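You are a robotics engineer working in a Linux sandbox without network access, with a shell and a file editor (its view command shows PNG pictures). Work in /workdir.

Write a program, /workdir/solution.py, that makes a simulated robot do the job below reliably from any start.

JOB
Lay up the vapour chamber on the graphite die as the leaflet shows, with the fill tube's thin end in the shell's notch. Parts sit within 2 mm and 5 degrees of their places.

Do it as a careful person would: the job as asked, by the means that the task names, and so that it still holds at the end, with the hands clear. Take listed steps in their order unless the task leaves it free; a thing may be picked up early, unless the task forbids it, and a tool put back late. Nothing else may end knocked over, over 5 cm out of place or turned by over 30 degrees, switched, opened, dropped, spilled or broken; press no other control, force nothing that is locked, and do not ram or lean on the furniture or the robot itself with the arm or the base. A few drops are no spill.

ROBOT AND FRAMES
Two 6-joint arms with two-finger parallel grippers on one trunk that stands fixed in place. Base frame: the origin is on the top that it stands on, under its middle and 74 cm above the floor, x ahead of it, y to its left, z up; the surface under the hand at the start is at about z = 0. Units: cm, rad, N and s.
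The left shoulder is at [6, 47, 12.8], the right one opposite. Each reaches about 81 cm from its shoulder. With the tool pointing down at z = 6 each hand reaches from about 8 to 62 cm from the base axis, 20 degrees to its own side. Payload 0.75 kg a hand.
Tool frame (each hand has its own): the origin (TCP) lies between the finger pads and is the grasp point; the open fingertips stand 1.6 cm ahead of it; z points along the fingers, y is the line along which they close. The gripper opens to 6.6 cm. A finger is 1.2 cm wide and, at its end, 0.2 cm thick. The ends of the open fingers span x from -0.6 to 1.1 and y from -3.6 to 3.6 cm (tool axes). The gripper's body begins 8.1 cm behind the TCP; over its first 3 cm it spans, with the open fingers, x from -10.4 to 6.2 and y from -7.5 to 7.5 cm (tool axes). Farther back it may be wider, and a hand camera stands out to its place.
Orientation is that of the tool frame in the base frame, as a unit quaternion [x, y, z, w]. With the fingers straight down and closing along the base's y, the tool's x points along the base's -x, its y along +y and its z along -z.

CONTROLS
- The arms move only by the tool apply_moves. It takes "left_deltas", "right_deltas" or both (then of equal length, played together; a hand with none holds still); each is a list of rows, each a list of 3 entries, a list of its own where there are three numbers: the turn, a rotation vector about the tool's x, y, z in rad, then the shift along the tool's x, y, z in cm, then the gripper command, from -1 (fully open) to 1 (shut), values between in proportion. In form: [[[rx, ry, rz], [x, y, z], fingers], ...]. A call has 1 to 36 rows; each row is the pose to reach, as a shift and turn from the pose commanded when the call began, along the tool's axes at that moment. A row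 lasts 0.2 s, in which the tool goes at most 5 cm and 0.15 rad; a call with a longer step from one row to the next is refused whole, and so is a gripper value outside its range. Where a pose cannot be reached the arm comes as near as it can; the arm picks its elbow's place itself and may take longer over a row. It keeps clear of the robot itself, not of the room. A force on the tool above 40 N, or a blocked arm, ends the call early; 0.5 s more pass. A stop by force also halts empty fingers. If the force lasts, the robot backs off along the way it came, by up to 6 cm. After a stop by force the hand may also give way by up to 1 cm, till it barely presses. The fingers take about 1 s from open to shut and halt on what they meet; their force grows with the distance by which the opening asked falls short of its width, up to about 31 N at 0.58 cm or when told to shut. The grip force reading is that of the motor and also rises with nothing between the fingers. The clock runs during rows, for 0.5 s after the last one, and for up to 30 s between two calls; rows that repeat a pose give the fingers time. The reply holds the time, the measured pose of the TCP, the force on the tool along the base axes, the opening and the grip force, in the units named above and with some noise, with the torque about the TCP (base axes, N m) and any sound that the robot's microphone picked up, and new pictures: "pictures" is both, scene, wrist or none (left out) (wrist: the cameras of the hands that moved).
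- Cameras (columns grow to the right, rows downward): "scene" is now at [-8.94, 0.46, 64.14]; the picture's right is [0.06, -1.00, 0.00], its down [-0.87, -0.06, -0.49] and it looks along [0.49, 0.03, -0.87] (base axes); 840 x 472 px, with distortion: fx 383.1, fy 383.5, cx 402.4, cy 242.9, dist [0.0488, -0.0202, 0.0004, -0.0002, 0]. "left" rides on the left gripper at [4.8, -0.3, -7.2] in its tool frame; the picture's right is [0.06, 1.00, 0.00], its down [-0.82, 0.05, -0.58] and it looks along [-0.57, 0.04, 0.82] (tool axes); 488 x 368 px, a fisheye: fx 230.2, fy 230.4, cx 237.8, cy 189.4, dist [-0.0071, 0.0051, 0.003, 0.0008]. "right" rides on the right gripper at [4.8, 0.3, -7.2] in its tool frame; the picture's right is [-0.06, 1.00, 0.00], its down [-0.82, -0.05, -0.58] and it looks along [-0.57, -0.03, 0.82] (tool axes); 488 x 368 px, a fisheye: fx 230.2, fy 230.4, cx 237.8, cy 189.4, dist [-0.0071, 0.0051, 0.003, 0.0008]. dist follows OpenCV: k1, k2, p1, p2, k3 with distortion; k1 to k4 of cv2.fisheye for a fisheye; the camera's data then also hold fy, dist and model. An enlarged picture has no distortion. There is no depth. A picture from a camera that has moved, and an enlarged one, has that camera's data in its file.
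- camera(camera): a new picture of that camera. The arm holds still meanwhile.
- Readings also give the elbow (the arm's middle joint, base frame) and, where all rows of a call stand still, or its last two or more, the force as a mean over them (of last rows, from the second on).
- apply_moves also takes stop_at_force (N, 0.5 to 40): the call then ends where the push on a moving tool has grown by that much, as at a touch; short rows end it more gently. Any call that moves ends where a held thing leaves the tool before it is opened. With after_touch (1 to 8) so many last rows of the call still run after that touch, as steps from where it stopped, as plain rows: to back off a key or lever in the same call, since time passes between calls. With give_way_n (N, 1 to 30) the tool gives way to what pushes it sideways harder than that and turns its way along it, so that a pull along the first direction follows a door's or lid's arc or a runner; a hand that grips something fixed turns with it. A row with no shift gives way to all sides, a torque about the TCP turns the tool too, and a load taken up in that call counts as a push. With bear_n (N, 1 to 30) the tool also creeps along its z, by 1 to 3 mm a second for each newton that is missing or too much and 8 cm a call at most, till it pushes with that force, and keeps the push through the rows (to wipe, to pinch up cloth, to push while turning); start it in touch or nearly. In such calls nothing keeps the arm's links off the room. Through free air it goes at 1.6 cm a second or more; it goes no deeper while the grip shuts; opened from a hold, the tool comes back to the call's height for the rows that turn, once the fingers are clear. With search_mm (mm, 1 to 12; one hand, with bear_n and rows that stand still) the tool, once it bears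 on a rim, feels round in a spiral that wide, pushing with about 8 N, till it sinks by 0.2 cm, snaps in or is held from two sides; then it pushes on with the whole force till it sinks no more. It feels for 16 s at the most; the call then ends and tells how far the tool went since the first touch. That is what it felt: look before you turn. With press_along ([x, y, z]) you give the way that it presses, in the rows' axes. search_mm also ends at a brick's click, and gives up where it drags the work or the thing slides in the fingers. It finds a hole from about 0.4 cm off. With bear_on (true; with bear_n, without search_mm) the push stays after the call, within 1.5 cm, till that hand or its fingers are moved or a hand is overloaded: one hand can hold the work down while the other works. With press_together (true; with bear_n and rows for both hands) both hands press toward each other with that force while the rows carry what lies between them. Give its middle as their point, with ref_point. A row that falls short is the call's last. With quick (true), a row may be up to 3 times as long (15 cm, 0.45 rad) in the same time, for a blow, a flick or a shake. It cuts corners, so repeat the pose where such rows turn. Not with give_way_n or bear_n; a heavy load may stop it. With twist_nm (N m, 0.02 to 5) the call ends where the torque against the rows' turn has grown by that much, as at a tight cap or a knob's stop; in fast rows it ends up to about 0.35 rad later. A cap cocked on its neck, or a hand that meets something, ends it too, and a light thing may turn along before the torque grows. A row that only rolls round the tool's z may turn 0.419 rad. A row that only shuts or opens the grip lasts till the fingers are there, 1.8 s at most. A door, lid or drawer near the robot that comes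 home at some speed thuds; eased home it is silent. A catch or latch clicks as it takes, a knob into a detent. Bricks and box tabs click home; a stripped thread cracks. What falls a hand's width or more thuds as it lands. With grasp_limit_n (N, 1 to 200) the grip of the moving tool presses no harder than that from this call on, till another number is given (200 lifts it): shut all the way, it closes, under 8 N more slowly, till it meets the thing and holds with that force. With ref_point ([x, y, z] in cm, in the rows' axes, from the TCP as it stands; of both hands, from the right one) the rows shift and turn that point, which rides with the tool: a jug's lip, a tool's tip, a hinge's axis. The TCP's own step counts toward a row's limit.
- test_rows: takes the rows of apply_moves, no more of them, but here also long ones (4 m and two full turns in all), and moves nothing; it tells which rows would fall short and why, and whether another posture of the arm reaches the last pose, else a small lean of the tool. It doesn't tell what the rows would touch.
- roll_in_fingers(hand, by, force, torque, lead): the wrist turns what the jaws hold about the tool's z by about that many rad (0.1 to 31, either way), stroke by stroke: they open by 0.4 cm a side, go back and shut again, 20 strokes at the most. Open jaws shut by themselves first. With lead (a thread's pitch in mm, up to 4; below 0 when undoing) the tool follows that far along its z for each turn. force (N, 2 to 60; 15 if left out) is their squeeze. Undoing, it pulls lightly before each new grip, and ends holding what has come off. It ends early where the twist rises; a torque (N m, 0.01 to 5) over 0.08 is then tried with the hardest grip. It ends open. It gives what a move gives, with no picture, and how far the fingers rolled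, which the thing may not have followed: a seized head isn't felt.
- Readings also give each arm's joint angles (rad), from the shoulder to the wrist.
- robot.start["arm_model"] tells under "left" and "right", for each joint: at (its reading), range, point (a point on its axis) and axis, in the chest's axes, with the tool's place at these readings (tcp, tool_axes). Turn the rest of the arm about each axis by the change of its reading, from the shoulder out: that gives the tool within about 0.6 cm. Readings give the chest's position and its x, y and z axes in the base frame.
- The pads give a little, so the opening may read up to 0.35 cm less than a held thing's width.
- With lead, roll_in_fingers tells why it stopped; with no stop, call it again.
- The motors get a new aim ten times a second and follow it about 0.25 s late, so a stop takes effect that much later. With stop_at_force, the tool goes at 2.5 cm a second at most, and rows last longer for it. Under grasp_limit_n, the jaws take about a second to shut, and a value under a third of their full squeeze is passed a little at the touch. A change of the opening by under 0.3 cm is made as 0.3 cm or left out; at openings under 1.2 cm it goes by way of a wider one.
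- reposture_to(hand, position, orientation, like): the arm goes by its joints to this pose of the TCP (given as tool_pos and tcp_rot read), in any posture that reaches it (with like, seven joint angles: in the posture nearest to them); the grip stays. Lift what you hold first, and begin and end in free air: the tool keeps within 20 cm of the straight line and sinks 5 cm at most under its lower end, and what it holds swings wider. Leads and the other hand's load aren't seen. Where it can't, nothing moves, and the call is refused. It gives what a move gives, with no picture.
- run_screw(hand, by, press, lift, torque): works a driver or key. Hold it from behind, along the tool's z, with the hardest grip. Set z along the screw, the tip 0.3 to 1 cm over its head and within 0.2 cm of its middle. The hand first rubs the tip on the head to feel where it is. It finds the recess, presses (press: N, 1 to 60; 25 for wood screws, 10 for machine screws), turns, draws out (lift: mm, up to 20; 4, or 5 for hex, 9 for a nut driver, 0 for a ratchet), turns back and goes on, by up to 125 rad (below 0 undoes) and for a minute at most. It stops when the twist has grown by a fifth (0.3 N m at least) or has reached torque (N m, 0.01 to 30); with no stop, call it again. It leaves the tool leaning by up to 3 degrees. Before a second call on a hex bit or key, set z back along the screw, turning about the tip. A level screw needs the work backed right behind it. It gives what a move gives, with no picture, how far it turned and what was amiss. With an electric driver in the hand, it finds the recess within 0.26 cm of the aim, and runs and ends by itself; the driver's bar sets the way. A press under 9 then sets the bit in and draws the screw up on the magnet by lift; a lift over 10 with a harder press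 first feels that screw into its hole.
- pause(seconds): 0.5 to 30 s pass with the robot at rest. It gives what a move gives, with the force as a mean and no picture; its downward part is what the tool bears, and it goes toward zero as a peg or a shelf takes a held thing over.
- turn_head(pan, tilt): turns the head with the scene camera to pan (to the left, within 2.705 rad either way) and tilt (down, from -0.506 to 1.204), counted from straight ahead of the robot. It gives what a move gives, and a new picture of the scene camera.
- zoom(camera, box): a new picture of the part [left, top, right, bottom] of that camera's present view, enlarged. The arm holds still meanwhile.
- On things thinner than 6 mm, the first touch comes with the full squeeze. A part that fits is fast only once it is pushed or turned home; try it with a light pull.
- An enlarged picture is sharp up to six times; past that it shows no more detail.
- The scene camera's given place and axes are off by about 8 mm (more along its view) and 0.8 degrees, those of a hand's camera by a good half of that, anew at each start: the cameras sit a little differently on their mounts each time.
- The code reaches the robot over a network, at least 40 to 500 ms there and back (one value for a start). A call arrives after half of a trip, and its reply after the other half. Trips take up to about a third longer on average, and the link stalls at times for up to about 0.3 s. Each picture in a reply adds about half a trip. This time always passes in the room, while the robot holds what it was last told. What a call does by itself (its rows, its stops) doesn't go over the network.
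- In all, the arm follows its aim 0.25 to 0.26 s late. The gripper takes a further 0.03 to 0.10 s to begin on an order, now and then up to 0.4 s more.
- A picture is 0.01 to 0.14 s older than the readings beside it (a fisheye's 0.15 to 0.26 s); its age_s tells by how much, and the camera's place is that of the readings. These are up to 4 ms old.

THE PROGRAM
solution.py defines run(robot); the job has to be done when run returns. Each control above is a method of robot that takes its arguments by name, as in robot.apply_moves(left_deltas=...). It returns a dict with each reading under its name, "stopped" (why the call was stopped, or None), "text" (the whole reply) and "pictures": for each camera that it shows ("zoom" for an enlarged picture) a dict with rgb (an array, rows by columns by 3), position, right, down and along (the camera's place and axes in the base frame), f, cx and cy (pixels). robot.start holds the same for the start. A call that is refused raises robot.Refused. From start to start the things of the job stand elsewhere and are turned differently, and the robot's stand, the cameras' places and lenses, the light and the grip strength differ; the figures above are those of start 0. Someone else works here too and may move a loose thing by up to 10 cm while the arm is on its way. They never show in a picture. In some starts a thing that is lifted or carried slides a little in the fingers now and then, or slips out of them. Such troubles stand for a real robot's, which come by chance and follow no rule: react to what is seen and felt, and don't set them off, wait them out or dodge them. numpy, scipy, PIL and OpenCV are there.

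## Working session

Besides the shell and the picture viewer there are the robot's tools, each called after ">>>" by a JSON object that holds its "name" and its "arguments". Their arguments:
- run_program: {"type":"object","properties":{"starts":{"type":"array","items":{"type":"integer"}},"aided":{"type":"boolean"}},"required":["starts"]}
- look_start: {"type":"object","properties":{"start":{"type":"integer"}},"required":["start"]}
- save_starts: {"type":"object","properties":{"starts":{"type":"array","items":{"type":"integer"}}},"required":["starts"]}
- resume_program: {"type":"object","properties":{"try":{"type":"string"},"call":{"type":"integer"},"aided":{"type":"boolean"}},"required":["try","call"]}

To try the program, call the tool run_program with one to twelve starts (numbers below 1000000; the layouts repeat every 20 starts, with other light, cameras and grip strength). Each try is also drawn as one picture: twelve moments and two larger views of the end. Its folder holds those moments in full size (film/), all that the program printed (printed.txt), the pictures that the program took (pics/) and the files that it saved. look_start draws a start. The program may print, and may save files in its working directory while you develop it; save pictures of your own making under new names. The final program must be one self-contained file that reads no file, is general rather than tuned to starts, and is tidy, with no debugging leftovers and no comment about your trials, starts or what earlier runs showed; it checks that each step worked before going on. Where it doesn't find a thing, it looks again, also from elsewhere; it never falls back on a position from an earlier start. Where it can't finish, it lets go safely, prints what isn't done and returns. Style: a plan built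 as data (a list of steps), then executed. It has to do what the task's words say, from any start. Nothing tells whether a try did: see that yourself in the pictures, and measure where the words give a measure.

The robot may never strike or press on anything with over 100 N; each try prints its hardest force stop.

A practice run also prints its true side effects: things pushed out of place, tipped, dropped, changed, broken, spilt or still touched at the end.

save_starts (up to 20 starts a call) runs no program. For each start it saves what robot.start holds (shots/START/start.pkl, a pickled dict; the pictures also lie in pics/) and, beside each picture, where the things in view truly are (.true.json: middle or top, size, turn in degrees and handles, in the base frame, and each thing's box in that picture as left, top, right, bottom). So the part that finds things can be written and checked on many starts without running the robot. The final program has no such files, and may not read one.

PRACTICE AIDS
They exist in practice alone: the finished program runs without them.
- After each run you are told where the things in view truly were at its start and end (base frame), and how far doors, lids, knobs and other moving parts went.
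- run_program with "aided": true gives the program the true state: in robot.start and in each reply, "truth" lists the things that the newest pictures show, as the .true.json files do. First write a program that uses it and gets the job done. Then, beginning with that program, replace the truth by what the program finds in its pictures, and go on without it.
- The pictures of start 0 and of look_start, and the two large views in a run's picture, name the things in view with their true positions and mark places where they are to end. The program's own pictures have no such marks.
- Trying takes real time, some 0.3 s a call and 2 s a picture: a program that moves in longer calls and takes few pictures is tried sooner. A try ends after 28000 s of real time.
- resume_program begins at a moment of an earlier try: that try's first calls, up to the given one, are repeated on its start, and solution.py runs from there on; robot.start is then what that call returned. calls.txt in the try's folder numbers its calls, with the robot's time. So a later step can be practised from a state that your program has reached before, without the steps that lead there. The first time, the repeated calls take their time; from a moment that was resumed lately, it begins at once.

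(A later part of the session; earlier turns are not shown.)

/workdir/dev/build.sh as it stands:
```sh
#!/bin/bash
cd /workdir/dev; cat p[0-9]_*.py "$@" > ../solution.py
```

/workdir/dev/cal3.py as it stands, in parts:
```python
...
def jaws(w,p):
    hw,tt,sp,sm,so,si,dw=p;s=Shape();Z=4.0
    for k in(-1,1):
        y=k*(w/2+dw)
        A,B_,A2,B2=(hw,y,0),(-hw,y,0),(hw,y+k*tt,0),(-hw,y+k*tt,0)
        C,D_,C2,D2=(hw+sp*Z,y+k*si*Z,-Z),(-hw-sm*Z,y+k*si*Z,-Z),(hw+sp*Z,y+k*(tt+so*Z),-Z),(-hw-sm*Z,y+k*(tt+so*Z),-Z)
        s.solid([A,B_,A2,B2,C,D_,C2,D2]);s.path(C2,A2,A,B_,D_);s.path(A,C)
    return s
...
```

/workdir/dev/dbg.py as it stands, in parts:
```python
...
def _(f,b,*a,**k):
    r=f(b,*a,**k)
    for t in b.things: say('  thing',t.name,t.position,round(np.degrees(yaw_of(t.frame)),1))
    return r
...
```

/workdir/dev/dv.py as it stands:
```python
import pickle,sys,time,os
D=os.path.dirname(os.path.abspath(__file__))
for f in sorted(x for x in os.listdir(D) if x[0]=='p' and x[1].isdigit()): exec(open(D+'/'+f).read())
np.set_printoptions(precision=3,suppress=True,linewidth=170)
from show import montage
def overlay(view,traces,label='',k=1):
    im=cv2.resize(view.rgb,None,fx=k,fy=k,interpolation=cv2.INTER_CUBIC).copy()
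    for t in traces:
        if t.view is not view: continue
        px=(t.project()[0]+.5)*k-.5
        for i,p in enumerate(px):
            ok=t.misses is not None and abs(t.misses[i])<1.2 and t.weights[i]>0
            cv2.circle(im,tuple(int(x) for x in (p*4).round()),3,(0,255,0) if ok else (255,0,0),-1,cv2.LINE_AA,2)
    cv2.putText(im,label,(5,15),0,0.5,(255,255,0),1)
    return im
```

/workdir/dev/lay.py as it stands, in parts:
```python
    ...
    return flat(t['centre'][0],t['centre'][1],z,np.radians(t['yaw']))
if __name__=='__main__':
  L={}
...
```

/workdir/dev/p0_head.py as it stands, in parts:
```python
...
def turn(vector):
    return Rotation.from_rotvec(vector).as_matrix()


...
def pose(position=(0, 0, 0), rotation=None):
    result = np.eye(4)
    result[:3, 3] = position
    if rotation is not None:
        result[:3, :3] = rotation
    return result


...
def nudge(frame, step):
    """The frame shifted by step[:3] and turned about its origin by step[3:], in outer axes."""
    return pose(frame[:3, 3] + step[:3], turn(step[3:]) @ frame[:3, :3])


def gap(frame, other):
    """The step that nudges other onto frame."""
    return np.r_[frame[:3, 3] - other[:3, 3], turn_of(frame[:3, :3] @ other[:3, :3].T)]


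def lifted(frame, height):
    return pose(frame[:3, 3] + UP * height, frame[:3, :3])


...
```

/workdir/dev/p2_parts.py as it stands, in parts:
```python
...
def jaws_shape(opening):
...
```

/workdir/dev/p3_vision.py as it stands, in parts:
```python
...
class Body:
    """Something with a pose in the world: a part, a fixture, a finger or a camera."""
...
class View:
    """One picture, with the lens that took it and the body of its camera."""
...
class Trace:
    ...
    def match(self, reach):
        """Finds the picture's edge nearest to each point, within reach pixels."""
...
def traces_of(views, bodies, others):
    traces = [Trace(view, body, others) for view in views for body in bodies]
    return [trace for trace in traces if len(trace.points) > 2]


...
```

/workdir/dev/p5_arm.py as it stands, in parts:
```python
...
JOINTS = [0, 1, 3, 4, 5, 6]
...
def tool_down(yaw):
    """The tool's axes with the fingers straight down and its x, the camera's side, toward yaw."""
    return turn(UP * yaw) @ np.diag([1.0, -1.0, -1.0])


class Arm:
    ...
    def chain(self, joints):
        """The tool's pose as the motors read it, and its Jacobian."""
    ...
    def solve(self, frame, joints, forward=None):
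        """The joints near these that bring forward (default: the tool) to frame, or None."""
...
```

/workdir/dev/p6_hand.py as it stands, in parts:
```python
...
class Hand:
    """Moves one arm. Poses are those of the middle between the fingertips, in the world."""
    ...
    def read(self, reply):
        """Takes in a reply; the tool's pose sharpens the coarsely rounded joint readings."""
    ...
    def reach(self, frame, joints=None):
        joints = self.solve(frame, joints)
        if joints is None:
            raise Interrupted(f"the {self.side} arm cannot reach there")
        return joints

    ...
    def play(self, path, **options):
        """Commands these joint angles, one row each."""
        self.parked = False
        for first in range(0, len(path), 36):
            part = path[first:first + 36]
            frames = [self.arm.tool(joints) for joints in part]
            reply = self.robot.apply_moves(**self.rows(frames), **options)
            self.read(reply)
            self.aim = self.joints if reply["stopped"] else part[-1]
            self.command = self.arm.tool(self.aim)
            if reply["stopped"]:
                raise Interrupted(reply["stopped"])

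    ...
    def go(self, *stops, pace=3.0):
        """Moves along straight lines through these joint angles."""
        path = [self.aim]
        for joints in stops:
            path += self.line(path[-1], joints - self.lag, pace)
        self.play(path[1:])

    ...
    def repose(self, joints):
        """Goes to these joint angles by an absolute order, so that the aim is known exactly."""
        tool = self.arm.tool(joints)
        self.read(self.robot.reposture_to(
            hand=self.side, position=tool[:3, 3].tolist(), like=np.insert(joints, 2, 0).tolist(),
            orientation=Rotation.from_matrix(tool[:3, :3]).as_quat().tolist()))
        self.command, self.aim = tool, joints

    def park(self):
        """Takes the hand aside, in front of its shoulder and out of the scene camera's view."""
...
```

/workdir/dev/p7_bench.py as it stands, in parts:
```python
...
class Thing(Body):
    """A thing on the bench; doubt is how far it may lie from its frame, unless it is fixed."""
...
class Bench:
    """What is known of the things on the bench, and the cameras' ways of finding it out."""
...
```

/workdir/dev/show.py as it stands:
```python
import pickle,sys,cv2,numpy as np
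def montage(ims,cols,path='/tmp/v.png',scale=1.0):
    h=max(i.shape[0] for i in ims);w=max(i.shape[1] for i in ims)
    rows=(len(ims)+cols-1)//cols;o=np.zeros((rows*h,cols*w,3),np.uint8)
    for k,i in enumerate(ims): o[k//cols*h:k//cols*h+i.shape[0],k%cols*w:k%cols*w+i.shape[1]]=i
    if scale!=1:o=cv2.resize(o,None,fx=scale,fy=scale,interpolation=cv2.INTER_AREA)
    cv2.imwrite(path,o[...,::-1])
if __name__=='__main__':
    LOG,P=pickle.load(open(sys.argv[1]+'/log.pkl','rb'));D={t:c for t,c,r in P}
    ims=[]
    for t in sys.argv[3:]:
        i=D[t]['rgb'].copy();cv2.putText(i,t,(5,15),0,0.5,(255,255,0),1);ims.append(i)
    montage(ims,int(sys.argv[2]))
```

View /workdir/runs/009_start0/film.png

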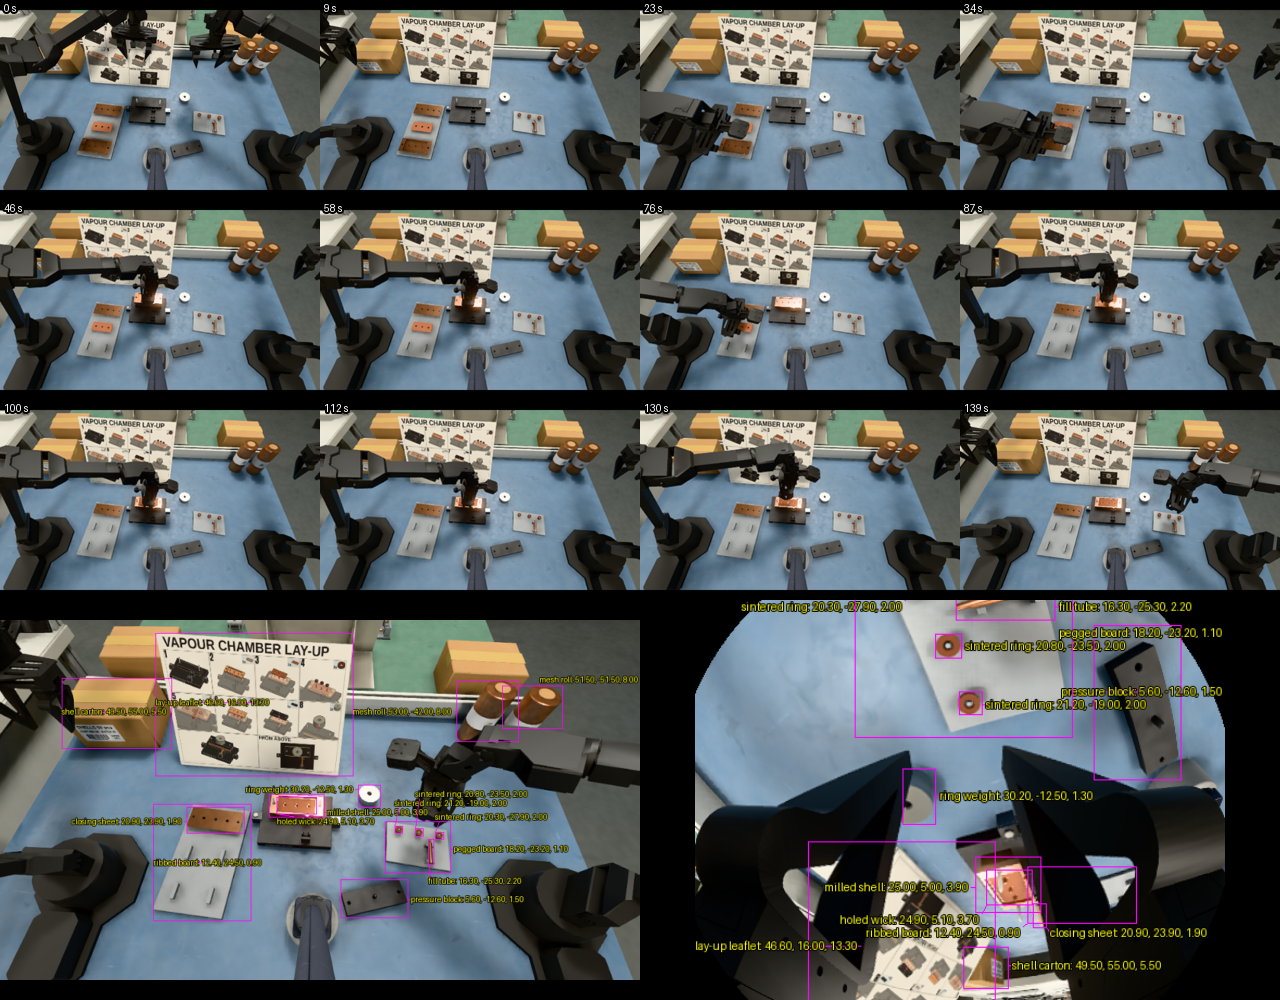

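```bash
cd /workdir/dev; export OMP_NUM_THREADS=1 OPENBLAS_NUM_THREADS=1; cat > fr.py <<'E'
from dv import *
class R: pass
def replay(path):
    REC=pickle.load(open(path+'/rec.pkl','rb'));REC=REC[0] if isinstance(REC,tuple) else REC
    r=R();r.start=REC[0][2];H={s:Hand(r,s) for s in('left','right')};out=[]
    for i,(n,k,o) in enumerate(REC):
        if n=='reposture_to':
            h=H[k['hand']];h.command=pose(k['position'],Rotation.from_quat(k['orientation']).as_matrix());h.aim=np.array(k['like'])[JOINTS];h.read(o)
        if n=='apply_moves':
            s='left' if 'left_deltas' in k else 'right';h=H[s];c=h.command;P=[h.aim];q0=h.joints
            for rv,sh,g in k[s+'_deltas']:
                h.command=c@pose(sh,turn(rv));P.append(h.arm.solve(h.command,P[-1]))
            h.aim=P[-1];h.read(o);out.append((i,s,np.array(P),q0,h.joints,o))
    return H,out
if __name__=='__main__':
    H,out=replay(sys.argv[1])
    for i,s,P,q0,q,o in out:
        print(i,s[0],len(P)-1,'q',q[1:5].round(2),'last',((P[-1]-P[-2])*1000).round(),'moved',((q-q0)*1000).round(),'e',((q-P[-1])*1000).round(1))
E
python fr.py ../runs/009_start0 | cut -c1-200
```

```text
1 l 13 q [-0.51  1.92  0.02  1.73] last [-140.  -27.   10.   -0.   15. -139.] moved [-952. -952.  994.   19.  -69. -941.] e [-20.    1.5   3.1  21.2  -8.1 -14.9]
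4 r 11 q [-0.51  1.92  0.02  1.73] last [-136.  -22.    5.   -0.   15. -135.] moved [-897. -668.  574.   17.   70. -886.] e [-13.9  -0.1   2.2  17.6  -4.7  -9. ]
16 l 15 q [-0.4   2.3  -0.    1.26] last [ 63.  67. -20.  -0. -47. -46.] moved [1678.  114.  374.   -4. -473.   43.] e [-6.5 -0.4 20.3  4.4 -0.5  3.6]
19 l 3 q [-0.29  2.43 -0.02  0.95] last [  11.   42.   45.   -8. -110.   21.] moved [  33.  106.  126.  -22. -310.   49.] e [-10.2   1.5  -2.1   6.3   7.  -13.9]
22 l 4 q [-0.23  2.47 -0.04  0.85] last [ -8.  19.  13.  12. -32. -17.] moved [  24.   60.   41.  -12. -101.   24.] e [ 8.6  2.1 -1.  -6.8  4.1  8.2]
25 l 4 q [-0.19  2.49 -0.03  0.78] last [ -8.  21.  12.  12. -33. -17.] moved [ -8.  45.  25.   9. -73.  -3.] e [ 5.2  2.5 -3.3 -2.9  6.1  9.6]
28 l 2 q [-0.19  2.49 -0.03  0.77] last [0. 0. 0. 0. 0. 0.] moved [ 0.  1.  3. -2. -7.  1.] e [ 5.5  3.7  0.1 -4.4 -1.4 10.3]
29 l 5 q [-0.35  2.38 -0.02  1.08] last [ -0. -26. -33.   0.  59.  -1.] moved [  -2. -158. -119.    4.  310.  -12.] e [ 3.9 16.2 21.1 -2.9 -1.8  2.1]
30 l 1 q [-0.36  2.36 -0.02  1.11] last [  0. -15. -19.   0.  33.  -0.] moved [  0. -14. -18.  -0.  32.  -1.] e [ 3.9 16.4 21.5 -3.3 -2.7  1.6]
31 l 10 q [ 0.38  1.47 -0.02  1.24] last [ -27.   87. -133.   -2.   45.  -20.] moved [-554.  745. -884.    7.  128. -480.] e [ 2.   6.5 29.6  0.5 -7.1  3.2]
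34 l 4 q [ 0.41  1.47 -0.02  1.21] last [ -8.   7.  14.  13. -22. -17.] moved [  7.  27.  -4.   0. -29.  14.] e [ 4.4 10.8  1.9 -3.5  2.1  7.9]
35 l 4 q [ 0.41  1.47 -0.02  1.21] last [ -8.   7.  14.  12. -22. -17.] moved [ 1.  0. -1. -1.  1. -1.] e [ 5.2 16.4  3.3 -4.9  1.3  7.5]
36 l 4 q [ 0.41  1.46 -0.02  1.21] last [ -8.   7.  14.  13. -22. -17.] moved [-0. -0. -4.  2.  3. -4.] e [ 5.1 21.6  0.7 -3.8  3.4  3.4]
37 l 4 q [ 0.4   1.46 -0.02  1.21] last [ -8.   7.  14.  13. -22. -17.] moved [-2. -7.  1. -1.  0.  5.] e [ 2.9 20.4  0.8 -4.4  4.6  5.8]
40 l 4 q [ 0.4   1.48 -0.02  1.18] last [ -8.   8.  14.  13. -21. -17.] moved [  6.  -0.  18.  -6. -33.   8.] e [ 6.4 13.9  0.3 -7.9  4.9  9.6]
41 l 4 q [ 0.4   1.49 -0.02  1.17] last [ -8.   8.  14.  12. -21. -17.] moved [-5. -0.  8.  7. -8. -8.] e [ 3.  10.4  8.3 -2.9 -2.5  4.3]
42 l 4 q [ 0.41  1.48 -0.02  1.18] last [ -8.   8.  14.  12. -21. -17.] moved [  4.   5. -12.  -8.  11.   3.] e [ 5.5 11.7  0.6 -8.7  4.1  4.8]
43 l 4 q [ 0.41  1.49 -0.01  1.18] last [ -8.   8.  14.  12. -21. -17.] moved [-3.  0.  7. 10. -5.  1.] e [ 2.9 11.4  4.9 -1.6  1.2  5.4]
46 l 4 q [ 0.41  1.47 -0.02  1.19] last [ -8.   8.  14.  13. -21. -17.] moved [  5.   4. -15.  -6.  15.  -2.] e [ 7.9 10.4  0.9 -7.5  2.9  8.4]
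47 l 4 q [ 0.42  1.47 -0.02  1.19] last [ -8.   8.  14.  13. -21. -17.] moved [-3.  3.  2.  2. -0. -3.] e [ 7.8 12.1  0.7 -7.8  3.3  7.2]
50 l 2 q [ 0.43  1.5  -0.01  1.15] last [  0.   8.  11.   0. -20.   0.] moved [ -1.  15.  25.   4. -41.  -4.] e [ 6.9 11.1  2.7 -3.4  1.9  3.4]
53 l 2 q [ 0.45  1.52 -0.01  1.11] last [  0.   9.  10.   0. -19.  -0.] moved [ -1.  16.  21.  -0. -37.   0.] e [ 6.4  8.9  3.  -3.6  3.6  3.5]
56 l 2 q [ 0.46  1.53 -0.01  1.09] last [  0.   6.   5.   0. -11.  -0.] moved [  1.  12.  10.   1. -21.   0.] e [ 7.1  9.9  1.6 -3.1  5.2  3.9]
59 l 2 q [ 0.46  1.53 -0.01  1.09] last [0. 0. 0. 0. 0. 0.] moved [-2.  0.  1.  4. -2.  0.] e [ 5.  10.3  2.5  0.7  2.8  4.2]
60 l 2 q [ 0.45  1.51 -0.01  1.15] last [ -0. -16. -20.  -0.  35.   0.] moved [ -1. -14. -19.  -1.  61.  -1.] e [ 4.6 30.1 21.3  0.4 -4.6  2.7]
61 l 1 q [ 0.43  1.49 -0.01  1.19] last [ -0. -18. -22.  -0.  40.   0.] moved [ -0. -17. -24.   0.  41.   1.] e [ 4.2 31.1 19.1  0.9 -2.8  3.4]
62 l 2 q [ 0.43  1.48 -0.01  1.2 ] last [0. 0. 0. 0. 0. 0.] moved [-0. -1. -1.  0.  2. -0.] e [ 3.8 30.5 18.   1.1 -1.1  3.1]
65 l 5 q [ 0.37  1.36 -0.01  1.37] last [ -0.  -8. -29.  -0.  37.   0.] moved [  -0.  -57. -119.   -0.  176.   -2.] e [ 3.9 28.3 22.5  1.  -3.5 -0.4]
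66 l 8 q [-0.36  2.26 -0.02  1.18] last [ 39. -92.  87.  -2.   5.  29.] moved [ 165. -734.  892.   -8. -194.   90.] e [ -9.3  15.8  -2.6   1.9   2.5 -10.6]
69 l 3 q [-0.25  2.4  -0.02  0.93] last [ -3.  49.  41.   1. -88.  -3.] moved [   2.  108.  140.   -1. -251.    4.] e [ 3.3 -0.3 -1.5 -2.9  7.   1.2]
72 l 4 q [-0.2   2.45 -0.02  0.82] last [ -8.  19.  12.  12. -32. -17.] moved [  10.   56.   49.   -4. -109.   13.] e [ 6.9  0.6  0.4 -5.2  3.4  7.5]
73 l 4 q [-0.2   2.45 -0.03  0.82] last [ -8.  19.  12.  12. -32. -17.] moved [ 2.  1.  4. -5. -2.  5.] e [ 8.5 -4.6  3.5 -8.6  1.3 12.6]
76 l 4 q [-0.16  2.46 -0.03  0.77] last [ -8.  21.  12.  12. -32. -17.] moved [  2.  39.  15.   0. -49.   4.] e [ 7.7 -0.6  0.  -5.3  4.9 12.8]
79 l 2 q [-0.16  2.47 -0.03  0.76] last [0. 0. 0. 0. 0. 0.] moved [-1.  4.  2.  1. -5. -6.] e [ 6.9  2.9  1.8 -4.6 -0.2  6.4]
80 l 5 q [-0.31  2.35 -0.02  1.06] last [ -0. -26. -32.   0.  58.  -1.] moved [ -10. -158. -114.    8.  296.  -14.] e [-2.4 11.5 23.5  2.7 -7.5 -5.5]
81 l 1 q [-0.33  2.33 -0.02  1.09] last [ -0. -13. -17.  -0.  31.   0.] moved [ -0. -13. -18.  -0.  32.  -0.] e [-2.3 11.7 22.6  2.7 -6.  -5.9]
82 l 8 q [ 0.39  1.47 -0.02  1.24] last [ -12.   94. -142.   -0.   49.   -5.] moved [-165.  715. -864.   -3.  148. -102.] e [ 5.9  1.4 28.4 -1.5 -5.2  5.3]
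85 l 5 q [ 0.45  1.49 -0.03  1.15] last [ -8.   9.  12.  12. -21. -17.] moved [  3.  58.  17.  -9. -82.  18.] e [ 7.5  8.2 -0.7 -8.6  1.9  9.1]
86 l 4 q [ 0.45  1.48 -0.02  1.16] last [ -8.   9.  12.  12. -21. -17.] moved [-4. -0. -4.  9.  6. -4.] e [ 3.4 13.6 -5.3 -0.8  6.7  3. ]
87 l 4 q [ 0.44  1.49 -0.03  1.15] last [ -8.   9.  12.  13. -21. -17.] moved [ 6. -2. 10. -9. -7.  9.] e [ 6.4 16.7  1.5 -6.2  2.6  7.8]
88 l 4 q [ 0.44  1.49 -0.03  1.15] last [ -8.   9.  12.  12. -21. -17.] moved [-3. -2. -1.  5. -3. -0.] e [ 4.4 18.9  3.2 -3.1 -2.2  8.9]
91 l 4 q [ 0.44  1.49 -0.03  1.16] last [ -8.   9.  12.  12. -21. -17.] moved [ 3. -5. -6. -9. 11.  2.] e [ 4.4 16.   1.9 -3.8  0.6  8.7]
94 l 4 q [ 0.44  1.51 -0.04  1.13] last [ -8.   9.  12.  12. -21. -17.] moved [  3.   0.  21.  -3. -32.   3.] e [ 5.2  6.6  1.  -2.4  3.4  8.6]
95 l 4 q [ 0.45  1.51 -0.04  1.13] last [ -8.   9.  12.  12. -21. -17.] moved [-1.  9. -1. -1. -3. -5.] e [ 4.6  9.4 -0.5 -2.   1.7  4.1]
96 l 4 q [ 0.45  1.5  -0.04  1.14] last [ -8.   9.  12.  12. -21. -17.] moved [-1.  0. -3. -1.  9.  3.] e [ 3.6  9.1 -5.  -2.7 10.5  4.3]
97 l 4 q [ 0.45  1.51 -0.04  1.13] last [ -8.   9.  12.  12. -21. -17.] moved [-0.  0.  6.  1. -9. -1.] e [ 2.8  9.1 -2.2 -1.7  7.1  2.2]
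100 l 4 q [ 0.44  1.52 -0.03  1.11] last [ -8.   9.  11.  12. -21. -17.] moved [ -4.  -6.  12.   7. -16.  -3.] e [ 1.8 11.  -3.5 -2.9  9.6  3.8]
101 l 4 q [ 0.44  1.52 -0.03  1.11] last [ -8.   9.  11.  12. -21. -17.] moved [ 3. -0. -1.  3.  1.  1.] e [ 4.2 11.9 -5.4 -0.3 12.1  5.2]
102 l 4 q [ 0.44  1.52 -0.04  1.11] last [ -8.   9.  11.  12. -21. -17.] moved [ 2. -2.  4. -8. -4.  6.] e [ 7.5 10.7 -3.1 -7.   9.7 12.4]
103 l 4 q [ 0.44  1.53 -0.03  1.1 ] last [ -8.   9.  11.  12. -21. -17.] moved [-4. -1.  2.  5. -6. -6.] e [ 6.1  9.4  0.2 -5.6  3.1 10.7]
106 l 4 q [ 0.44  1.52 -0.02  1.12] last [ -8.   9.  12.  12. -21. -17.] moved [ -3.   4.  -8.   8.  21. -13.] e [ 3.6  8.4  3.2 -0.4  6.6  0.4]
107 l 4 q [ 0.44  1.51 -0.03  1.12] last [ -8.   9.  12.  12. -21. -17.] moved [ 2.  0. -5. -7. -5. 14.] e [ 3.9  7.7  0.8 -4.8  1.9  8.9]
108 l 4 q [ 0.45  1.51 -0.03  1.12] last [ -8.   9.  12.  12. -21. -17.] moved [ 1.  3. -4.  5.  7. -5.] e [ 4.  10.1 -3.9 -1.4  6.3  6.2]
109 l 4 q [ 0.45  1.51 -0.03  1.13] last [ -8.   9.  12.  12. -21. -17.] moved [ 3.  0.  4. -2.  2. -1.] e [ 6.5 11.5 -2.9 -1.7  9.6  4.3]
112 l 4 q [ 0.45  1.51 -0.04  1.12] last [ -8.   9.  11.  12. -21. -17.] moved [  3.  -1.   1. -10.  -2.  10.] e [ 7.3 10.8 -2.2 -2.6  8.   6.4]
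115 l 2 q [ 0.44  1.51 -0.04  1.11] last [0. 0. 0. 0. 0. 0.] moved [-10.  -0.   0.  -1. -10.  -2.] e [-2.9 10.4 -2.1 -3.7 -1.7  4.6]
116 l 2 q [ 0.44  1.5  -0.04  1.18] last [ -0. -14. -21.   0.  35.  -1.] moved [ -0.  -9. -17.   2.  66.  -5.] e [-3.1 31.2 20.6 -2.6 -4.9  0.8]
117 l 2 q [ 0.42  1.47 -0.04  1.23] last [ -0.  -9. -13.   0.  22.  -0.] moved [  0. -17. -29.   0.  45.  -1.] e [-2.6 32.3 17.8 -2.4 -4.2  0.3]
118 l 2 q [ 0.42  1.47 -0.04  1.23] last [0. 0. 0. 0. 0. 0.] moved [ 1. -1. -2. -0.  3.  1.] e [-1.4 31.5 15.5 -2.9 -1.2  1.5]
121 l 4 q [ 0.37  1.37 -0.04  1.38] last [ -0.  -8. -30.   0.  39.  -1.] moved [   1.  -45. -100.   -0.  147.    1.] e [-0.5 30.1 22.1 -3.4 -4.6  4.3]
122 l 15 q [-0.52  1.94 -0.    1.73] last [-148.    3.  -28.    4.   28.  -45.] moved [-1177.  -892.   577.    34.   351.   357.] e [ 9.7  6.9 19.5 -5.9 -2.1  4.6]
124 r 11 q [-0.2   2.14  0.01  1.03] last [ 48.  69. -21.  12. -65. -64.] moved [1069.  311.  216.   12. -700. -102.] e [-6.9  3.9 16.5 -3.2  5.7 10.1]
```

```bash
cd /workdir/dev; cat > e6.py <<'E'
def _run(robot):
    b=Bench(robot);rng=np.random.default_rng(0)
    for h in b.hands: h.park()
    FL=np.array([0,-20,-20,0,10,0])*1e-3
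    S=lambda a,b_,c:np.array([a,0,0,b_,0,c])*1e-3
    V={'A':(1.5,0,S(16,-25,35),(1,1,.5,0)),'B':(1.0,1,S(20,-25,35),(1,1,.5,0)),'C':(1.0,1,S(20,25,35),(1,1,.5,0)),'D':(1.0,1,S(20,-25,35),(1,1,.6,.25,0)),
       'E':(1.5,1,S(32,-45,50),(1,1,.5,0)),'F':(1.0,1,S(20,-25,35),(1,1,.4,.1,0)),'G':(1.5,1,S(32,-45,50),(1,1,.66,.33,0)),'H':(1.0,1,S(24,0,0),(1,1,.5,0))}
    for h,k in zip(b.hands,(1,-1)):
        T0=pose((24,k*2,13),tool_down(k*np.pi/2));h.go(h.reach(T0))
        for name,(up,fl,sw,sh) in V.items():
            E=[];C=[];U=[]
            for i in range(11):
                T=nudge(T0,np.r_[rng.normal(size=3)*0.05,0,0,0]);q=h.reach(T)
                back=h.reach(lifted(T,up),q)-q+sw+fl*FL
                time.sleep(rng.uniform(0,.2))
                h.play([q+back*s-h.lag for s in sh])
                e=h.joints-q;E.append(np.r_[(e+h.lag)*1000,(h.arm.chain(q)[1]@(e+h.lag))[:3]*10]);h.lag=h.lag+e*(1 if i==0 else .4)
                if i in(4,8):
                    j=h.jaws.frame;h.read(robot.pause(seconds=3));C.append(gap(h.jaws.frame,j)[:3]*10)
                if i==10:
                    j=h.jaws.frame;d=h.reach(lifted(j,.6),h.joints)-h.joints;a=h.aim
                    h.play([a+FL,a+FL+d]);U.append(gap(h.jaws.frame,j)[:3]*10)
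            E=np.array(E);print(h.side,name,'lag',E[2:].mean(0)[:6].round(1),'std',E[2:].std(0)[:6].round(1),'xyz',E[2:].std(0)[6:].round(2),'creep',np.round(C,1).tolist(),'up6',np.round(U,1).tolist(),flush=True)
        h.park()
E
./build.sh dbg.py e6.py
```

```text
(no output)
```

>>> {"name": "run_program", "arguments": {"starts": [0,5]}}

```text
start 0: the program ran to its end; ended at 439 s after 234 calls; force stops 0; side effects: none; picture: runs/010_start0/film.png
truly, at the start (base frame, cm): milled shell middle [4.0, 25.1, 2.3], turned -94.0 degrees; holed wick middle [12.4, 24.5, 1.9], turned -94.0 degrees; sintered ring middle [21.2, -19.0, 2.0], turned -95.0 degrees; sintered ring middle [20.8, -23.5, 2.0], turned -95.0 degrees; sintered ring middle [20.3, -27.9, 2.0], turned -95.0 degrees; fill tube middle [16.3, -25.3, 2.2], turned -95.0 degrees; closing sheet middle [20.9, 23.9, 1.9], turned -94.0 degrees; pressure block middle [5.6, -12.6, 1.5], turned 106.0 degrees; ring weight middle [30.2, -12.5, 1.3], turned -46.0 degrees; lay-up leaflet middle [46.6, 16.0, 13.3], turned -91.0 degrees; pegged board middle [18.2, -23.2, 1.1], turned -95.0 degrees; ribbed board middle [12.4, 24.5, 0.9], turned -94.0 degrees; mesh roll middle [53.0, -42.0, 8.0], turned -80.0 degrees; mesh roll middle [51.5, -51.5, 8.0], turned -105.0 degrees
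truly, at the end (base frame, cm): milled shell middle [4.0, 25.1, 2.3], turned -94.0 degrees; holed wick middle [12.4, 24.5, 1.9], turned -94.0 degrees; sintered ring middle [21.2, -19.0, 2.0], turned -95.0 degrees; sintered ring middle [20.8, -23.5, 2.0], turned -95.0 degrees; sintered ring middle [20.3, -27.9, 2.0], turned -95.0 degrees; fill tube middle [16.3, -25.3, 2.2], turned -95.0 degrees; closing sheet middle [20.9, 23.9, 1.9], turned -94.0 degrees; pressure block middle [5.6, -12.6, 1.5], turned 106.0 degrees; ring weight middle [30.2, -12.5, 1.3], turned -46.0 degrees; mesh roll middle [51.5, -51.5, 8.0], turned -105.0 degrees; shell carton middle [49.5, 55.0, 5.5], turned -86.0 degrees; mesh roll middle [53.0, -42.0, 8.0], turned -80.0 degrees; pegged board middle [18.2, -23.2, 1.1], turned -95.0 degrees; ribbed board middle [12.4, 24.5, 0.9], turned -94.0 degrees; lay-up leaflet middle [46.6, 16.0, 13.3], turned -91.0 degrees
.6], [0.3, 0.4, -0.5]] up6 [[-0.8, 1.5, 13.8]]
left B lag [ 4.2 10.6 -0.3 -3.1  2.2  5.4] std [1.3 2.5 4.2 2.6 3.6 2.1] xyz [0.37 0.39 0.99] creep [[0.0, 0.2, -1.1], [0.2, 0.6, -0.6]] up6 [[-0.7, 0.9, 6.1]]
left C lag [ 3.5  9.1  2.3  2.6 -0.1  4.5] std [1.4 2.2 4.1 1.9 2.7 1.5] xyz [0.49 0.52 1.17] creep [[0.3, 0.7, -0.4], [0.6, 1.0, -2.1]] up6 [[0.3, 1.9, 5.5]]
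left D lag [ 5.  10.2  3.2 -3.5 -1.4  6.4] std [1.  1.7 3.5 1.5 3.3 2.1] xyz [0.32 0.23 1.04] creep [[-0.2, 0.4, -1.3], [-0.2, 0.6, -1.3]] up6 [[-0.6, 0.8, 7.4]]
left E lag [ 4.9  9.5 -1.9 -5.8  3.3  6.9] std [1.3 1.  1.6 2.  2.4 2.2] xyz [0.52 0.31 0.37] creep [[-0.4, 0.3, -1.5], [0.0, 0.2, -1.2]] up6 [[-0.7, 1.4, 6.1]]
left F lag [ 4.9 11.7 -0.1 -3.9  1.4  5.5] std [1.3 1.5 2.  2.1 1.5 1.8] xyz [0.38 0.28 0.95] creep [[-0.2, 0.3, -1.8], [0.1, 0.7, -1.1]] up6 [[0.3, 1.0, 6.9]]
left G lag [ 4.7  9.6  0.7 -4.7  1.1  6.5] std [1.1 0.9 3.  1.4 2.6 3.5] xyz [0.43 0.17 0.76] creep [[-0.1, 0.3, -2.1], [-0.2, 1.0, -2.3]] up6 [[-0.6, 1.8, 6.1]]
left H lag [ 3.6  8.8  1.6 -1.   1.1 -1.7] std [1.6 2.  4.9 1.2 3.2 2. ] xyz [0.65 0.39 1.13] creep [[0.2, 0.5, -0.7], [-0.1, 0.7, -1.6]] up6 [[-0.9, 2.1, 4.7]]
right A lag [ 7.1 26.   0.8 -3.1  2.1  7.2] std [1.1 2.2 3.1 2.  2.7 3. ] xyz [0.26 0.27 1.54] creep [[-0.1, -0.4, -0.2], [0.4, -0.5, -0.4]] up6 [[0.5, -1.2, 12.2]]
right B lag [ 7.2  9.   3.5 -4.2 -1.   8.9] std [1.2 2.  2.6 1.9 2.3 2.6] xyz [0.47 0.32 0.98] creep [[0.2, -0.1, -0.8], [0.6, -0.5, -1.0]] up6 [[-0.2, -1.2, 7.7]]
right C lag [4.9 9.  0.8 2.4 2.6 5.8] std [1.7 0.8 1.7 1.7 1.5 1.6] xyz [0.51 0.35 0.6 ] creep [[0.9, -0.4, -1.2], [0.5, -0.4, -0.8]] up6 [[0.3, -0.9, 9.6]]
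right D lag [ 6.4 10.4  2.3 -2.8 -0.8  7.2] std [1.  1.6 2.5 1.1 1.4 2.8] xyz [0.32 0.38 0.82] creep [[0.2, -0.2, -0.7], [0.0, -0.4, -0.9]] up6 [[-0.4, 0.0, 9.5]]
right E lag [ 5.2  9.8  0.3 -3.5  1.9  8.1] std [1.5 2.  4.2 2.2 3.5 2.4] xyz [0.44 0.38 0.65] creep [[-0.2, -0.3, -1.0], [-0.1, -0.2, -1.4]] up6 [[-0.5, -0.4, 8.7]]
right F lag [ 6.2 10.9  2.8 -3.2 -0.9  8.4] std [1.  1.7 4.3 1.9 3.4 2.3] xyz [0.32 0.54 1.15] creep [[0.3, -0.2, -0.5], [0.2, -0.3, -1.0]] up6 [[0.0, -1.0, 5.3]]
right G lag [ 5.4 10.6 -1.1 -3.2  3.5  7.6] std [1.  2.4 3.2 1.7 2.3 2.2] xyz [0.27 0.33 0.85] creep [[-0.1, -0.2, -1.3], [0.1, -0.5, -1.3]] up6 [[-0.4, -1.3, 5.2]]
right H lag [ 6.2 11.3  0.9 -1.   1.   0.9] std [1.6 1.3 3.6 1.7 3.2 2.4] xyz [0.44 0.33 1.08] creep [[0.4, -0.5, -1.0], [0.2, -0.4, -0.9]] up6 [[-0.2, -0.9, 6.1]]
[234 439] real 406 s

start 5: the program ran to its end; ended at 451 s after 234 calls; force stops 0; side effects: none; picture: runs/010_start5/film.png
truly, at the start (base frame, cm): milled shell middle [15.0, 25.1, 2.3], turned -74.0 degrees; holed wick middle [23.1, 27.4, 1.9], turned -74.0 degrees; sintered ring middle [25.0, -24.5, 2.0], turned -108.0 degrees; sintered ring middle [23.6, -28.8, 2.0], turned -108.0 degrees; sintered ring middle [22.2, -33.0, 2.0], turned -108.0 degrees; fill tube middle [18.9, -29.6, 2.2], turned -108.0 degrees; closing sheet middle [31.3, 29.7, 1.9], turned -74.0 degrees; pressure block middle [43.2, -35.0, 1.5], turned -49.0 degrees; ring weight middle [9.3, -4.4, 1.3], turned 122.0 degrees; lay-up leaflet middle [52.1, -2.3, 13.3], turned -89.0 degrees; pegged board middle [21.2, -27.9, 1.1], turned -108.0 degrees; ribbed board middle [23.1, 27.4, 0.9], turned -74.0 degrees; mesh roll middle [58.0, -47.0, 8.0],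 turned -80.0 degrees
truly, at the end (base frame, cm): milled shell middle [15.0, 25.1, 2.3], turned -74.0 degrees; holed wick middle [23.1, 27.4, 1.9], turned -74.0 degrees; sintered ring middle [25.0, -24.5, 2.0], turned -108.0 degrees; sintered ring middle [23.6, -28.8, 2.0], turned -108.0 degrees; sintered ring middle [22.2, -33.0, 2.0], turned -108.0 degrees; fill tube middle [18.9, -29.6, 2.2], turned -108.0 degrees; closing sheet middle [31.3, 29.7, 1.9], turned -74.0 degrees; pressure block middle [43.2, -35.0, 1.5], turned -49.0 degrees; ring weight middle [9.3, -4.4, 1.3], turned 122.0 degrees; pegged board middle [21.2, -27.9, 1.1], turned -108.0 degrees; ribbed board middle [23.1, 27.4, 0.9], turned -74.0 degrees; shell carton middle [54.5, 50.0, 5.5], turned -86.0 degrees; mesh roll middle [56.5, -56.5, 8.0], turned -105.0 degrees; mesh roll middle [58.0, -47.0, 8.0], turned -80.0 degrees
 -0.0], [0.2, 0.5, -0.8]] up6 [[-0.7, 0.9, 6.5]]
left B lag [ 5.6 10.3  0.4 -3.3  2.8  7.4] std [0.7 2.7 5.8 2.2 3.5 2.3] xyz [0.59 0.61 1.2 ] creep [[-0.2, 0.2, -0.9], [0.1, 0.4, -0.6]] up6 [[-0.5, 0.8, 6.8]]
left C lag [3.5 7.8 4.  1.5 1.6 6.7] std [3.  3.8 2.2 1.6 2.5 3.4] xyz [1.19 0.6  2.3 ] creep [[0.6, 0.4, -1.4], [-0.0, 0.4, -1.2]] up6 [[1.0, 0.8, 7.1]]
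left D lag [ 6.3 10.4  2.6 -3.9  2.3  7.9] std [1.4 2.4 4.5 1.1 2.6 1.9] xyz [0.8  0.68 0.73] creep [[0.2, 0.6, -0.8], [0.0, 0.5, -0.9]] up6 [[-0.8, 1.3, 6.7]]
left E lag [ 3.8 13.  -5.6 -3.6  5.3  6.5] std [2.2 4.  7.9 2.  5.1 2.7] xyz [1.12 0.84 1.07] creep [[-0.3, 0.6, -1.6], [-0.4, 0.4, -0.4]] up6 [[-0.8, 1.7, 4.3]]
left F lag [ 4.8 12.4 -0.6 -2.2  2.5  6.9] std [1.2 3.3 3.4 1.5 2.9 2.5] xyz [0.63 0.55 1.71] creep [[-0.0, 0.5, -1.0], [0.1, 0.3, -0.9]] up6 [[-0.9, 1.8, 6.2]]
left G lag [ 6.5 11.7  0.3 -4.9  3.3  9.7] std [1.7 2.3 4.1 1.8 2.8 2. ] xyz [0.66 0.59 1.05] creep [[0.1, 0.4, -1.1], [-0.3, -0.1, -1.4]] up6 [[0.1, 0.1, 6.3]]
left H lag [ 4.5 13.6 -4.2 -0.3  4.5  1.7] std [2.5 4.5 8.6 1.3 5.1 2.6] xyz [1.33 0.75 1.76] creep [[0.2, 0.3, -0.7], [0.4, 0.8, -0.3]] up6 [[-0.8, 1.1, 7.1]]
right A lag [ 7.2 20.4  5.7 -3.2 -1.7  7.3] std [1.8 6.6 6.4 1.5 4.  1.8] xyz [0.88 0.6  2.32] creep [[0.5, -0.4, -0.2], [-0.0, -0.5, -0.4]] up6 [[0.4, 0.4, 8.9]]
right B lag [ 8.7  8.3  3.6 -4.4 -0.1  9.9] std [2.6 1.4 8.1 2.4 7.1 2. ] xyz [0.95 0.76 2.01] creep [[0.2, -0.4, -1.1], [0.2, -0.7, -1.3]] up6 [[-1.3, -1.7, 5.3]]
right C lag [ 7.2  8.8  2.7  0.9 -0.3  8. ] std [2.1 5.1 9.7 2.2 7.6 2.8] xyz [0.93 0.92 1.7 ] creep [[0.2, -0.5, -1.2], [0.1, -0.5, -1.4]] up6 [[-0.1, -1.6, 8.0]]
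right D lag [ 5.7  7.2  5.8 -4.7 -2.5  6.6] std [1.7 2.1 3.9 1.3 2.8 1.9] xyz [0.69 0.49 1.28] creep [[-0.2, -0.5, -0.8], [0.1, -0.5, -1.0]] up6 [[0.5, -0.2, 7.8]]
right E lag [ 5.7  7.1 -0.5 -5.3  3.9  7.1] std [2.4 2.5 5.  1.7 4.4 2.1] xyz [1.14 0.68 1.49] creep [[-0.1, -0.3, -1.4], [-0.1, -0.1, -1.3]] up6 [[0.5, -0.4, 7.9]]
right F lag [ 6.3  7.1  4.2 -4.6  0.4  7.8] std [1.7 2.1 5.4 2.1 4.1 2.6] xyz [0.49 0.57 1.43] creep [[0.1, -0.4, -0.8], [0.0, -0.1, -1.2]] up6 [[-0.4, -1.5, 7.0]]
right G lag [ 5.2  8.4  0.9 -5.4  2.5  6.8] std [2.1 3.5 6.1 1.3 4.7 1.9] xyz [0.82 0.89 1.14] creep [[0.2, -0.6, -1.7], [0.2, -0.6, -1.1]] up6 [[-1.4, -0.2, 7.0]]
right H lag [ 4.9  5.2  0.1 -1.9  5.7 -2.2] std [2.5 3.3 6.3 1.1 4.  2.7] xyz [0.96 1.12 0.84] creep [[0.3, -0.4, -1.0], [0.1, -0.3, -1.7]] up6 [[0.1, -1.4, 3.9]]
[234 451] real 440 s
```

```bash
cd /workdir/dev; export OMP_NUM_THREADS=1 OPENBLAS_NUM_THREADS=1; cat > lk.py <<'E'
from dv import *
def load(path):
    return pickle.load(open(path+'/rec.pkl','rb'))
def rebuild(REC,L,key='things'):
    cam=Body(L['side'],None,L['camera']);things=[Thing(n,f) for n,f,x in L[key]]
    for t,(n,f,x) in zip(things,L[key]): t.fixed=x
    jaws=Body('jaws',jaws_shape(L['opening']),L['jaws'])
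    views=[View(list(REC[i][2]['pictures'].values())[0],cam) for i in range(L['call']+1,L['end']+1) if REC[i][2].get('pictures')]
    return cam,things,jaws,views
if __name__=='__main__':
    import glob
    REC,LOOKS=load(glob.glob('../runs/'+sys.argv[1]+'*')[0]);ims=[];raw='raw' in sys.argv;only='z' in sys.argv
    for a in sys.argv[2:]:
        if not a.isdigit(): continue
        L=[l for l in LOOKS if l['end']==int(a)][0];cam,things,jaws,views=rebuild(REC,L)
        for v in views[only:]:
            tr=traces_of([v],things+[jaws],things+[jaws])
            for t in tr: t.match(2)
            ims.append(overlay(v,[] if raw else tr,a))
    montage(ims,min(4,len(ims)))
E
python lk.py 009_start0 126 114 58 120
```

```text
(no output)
```

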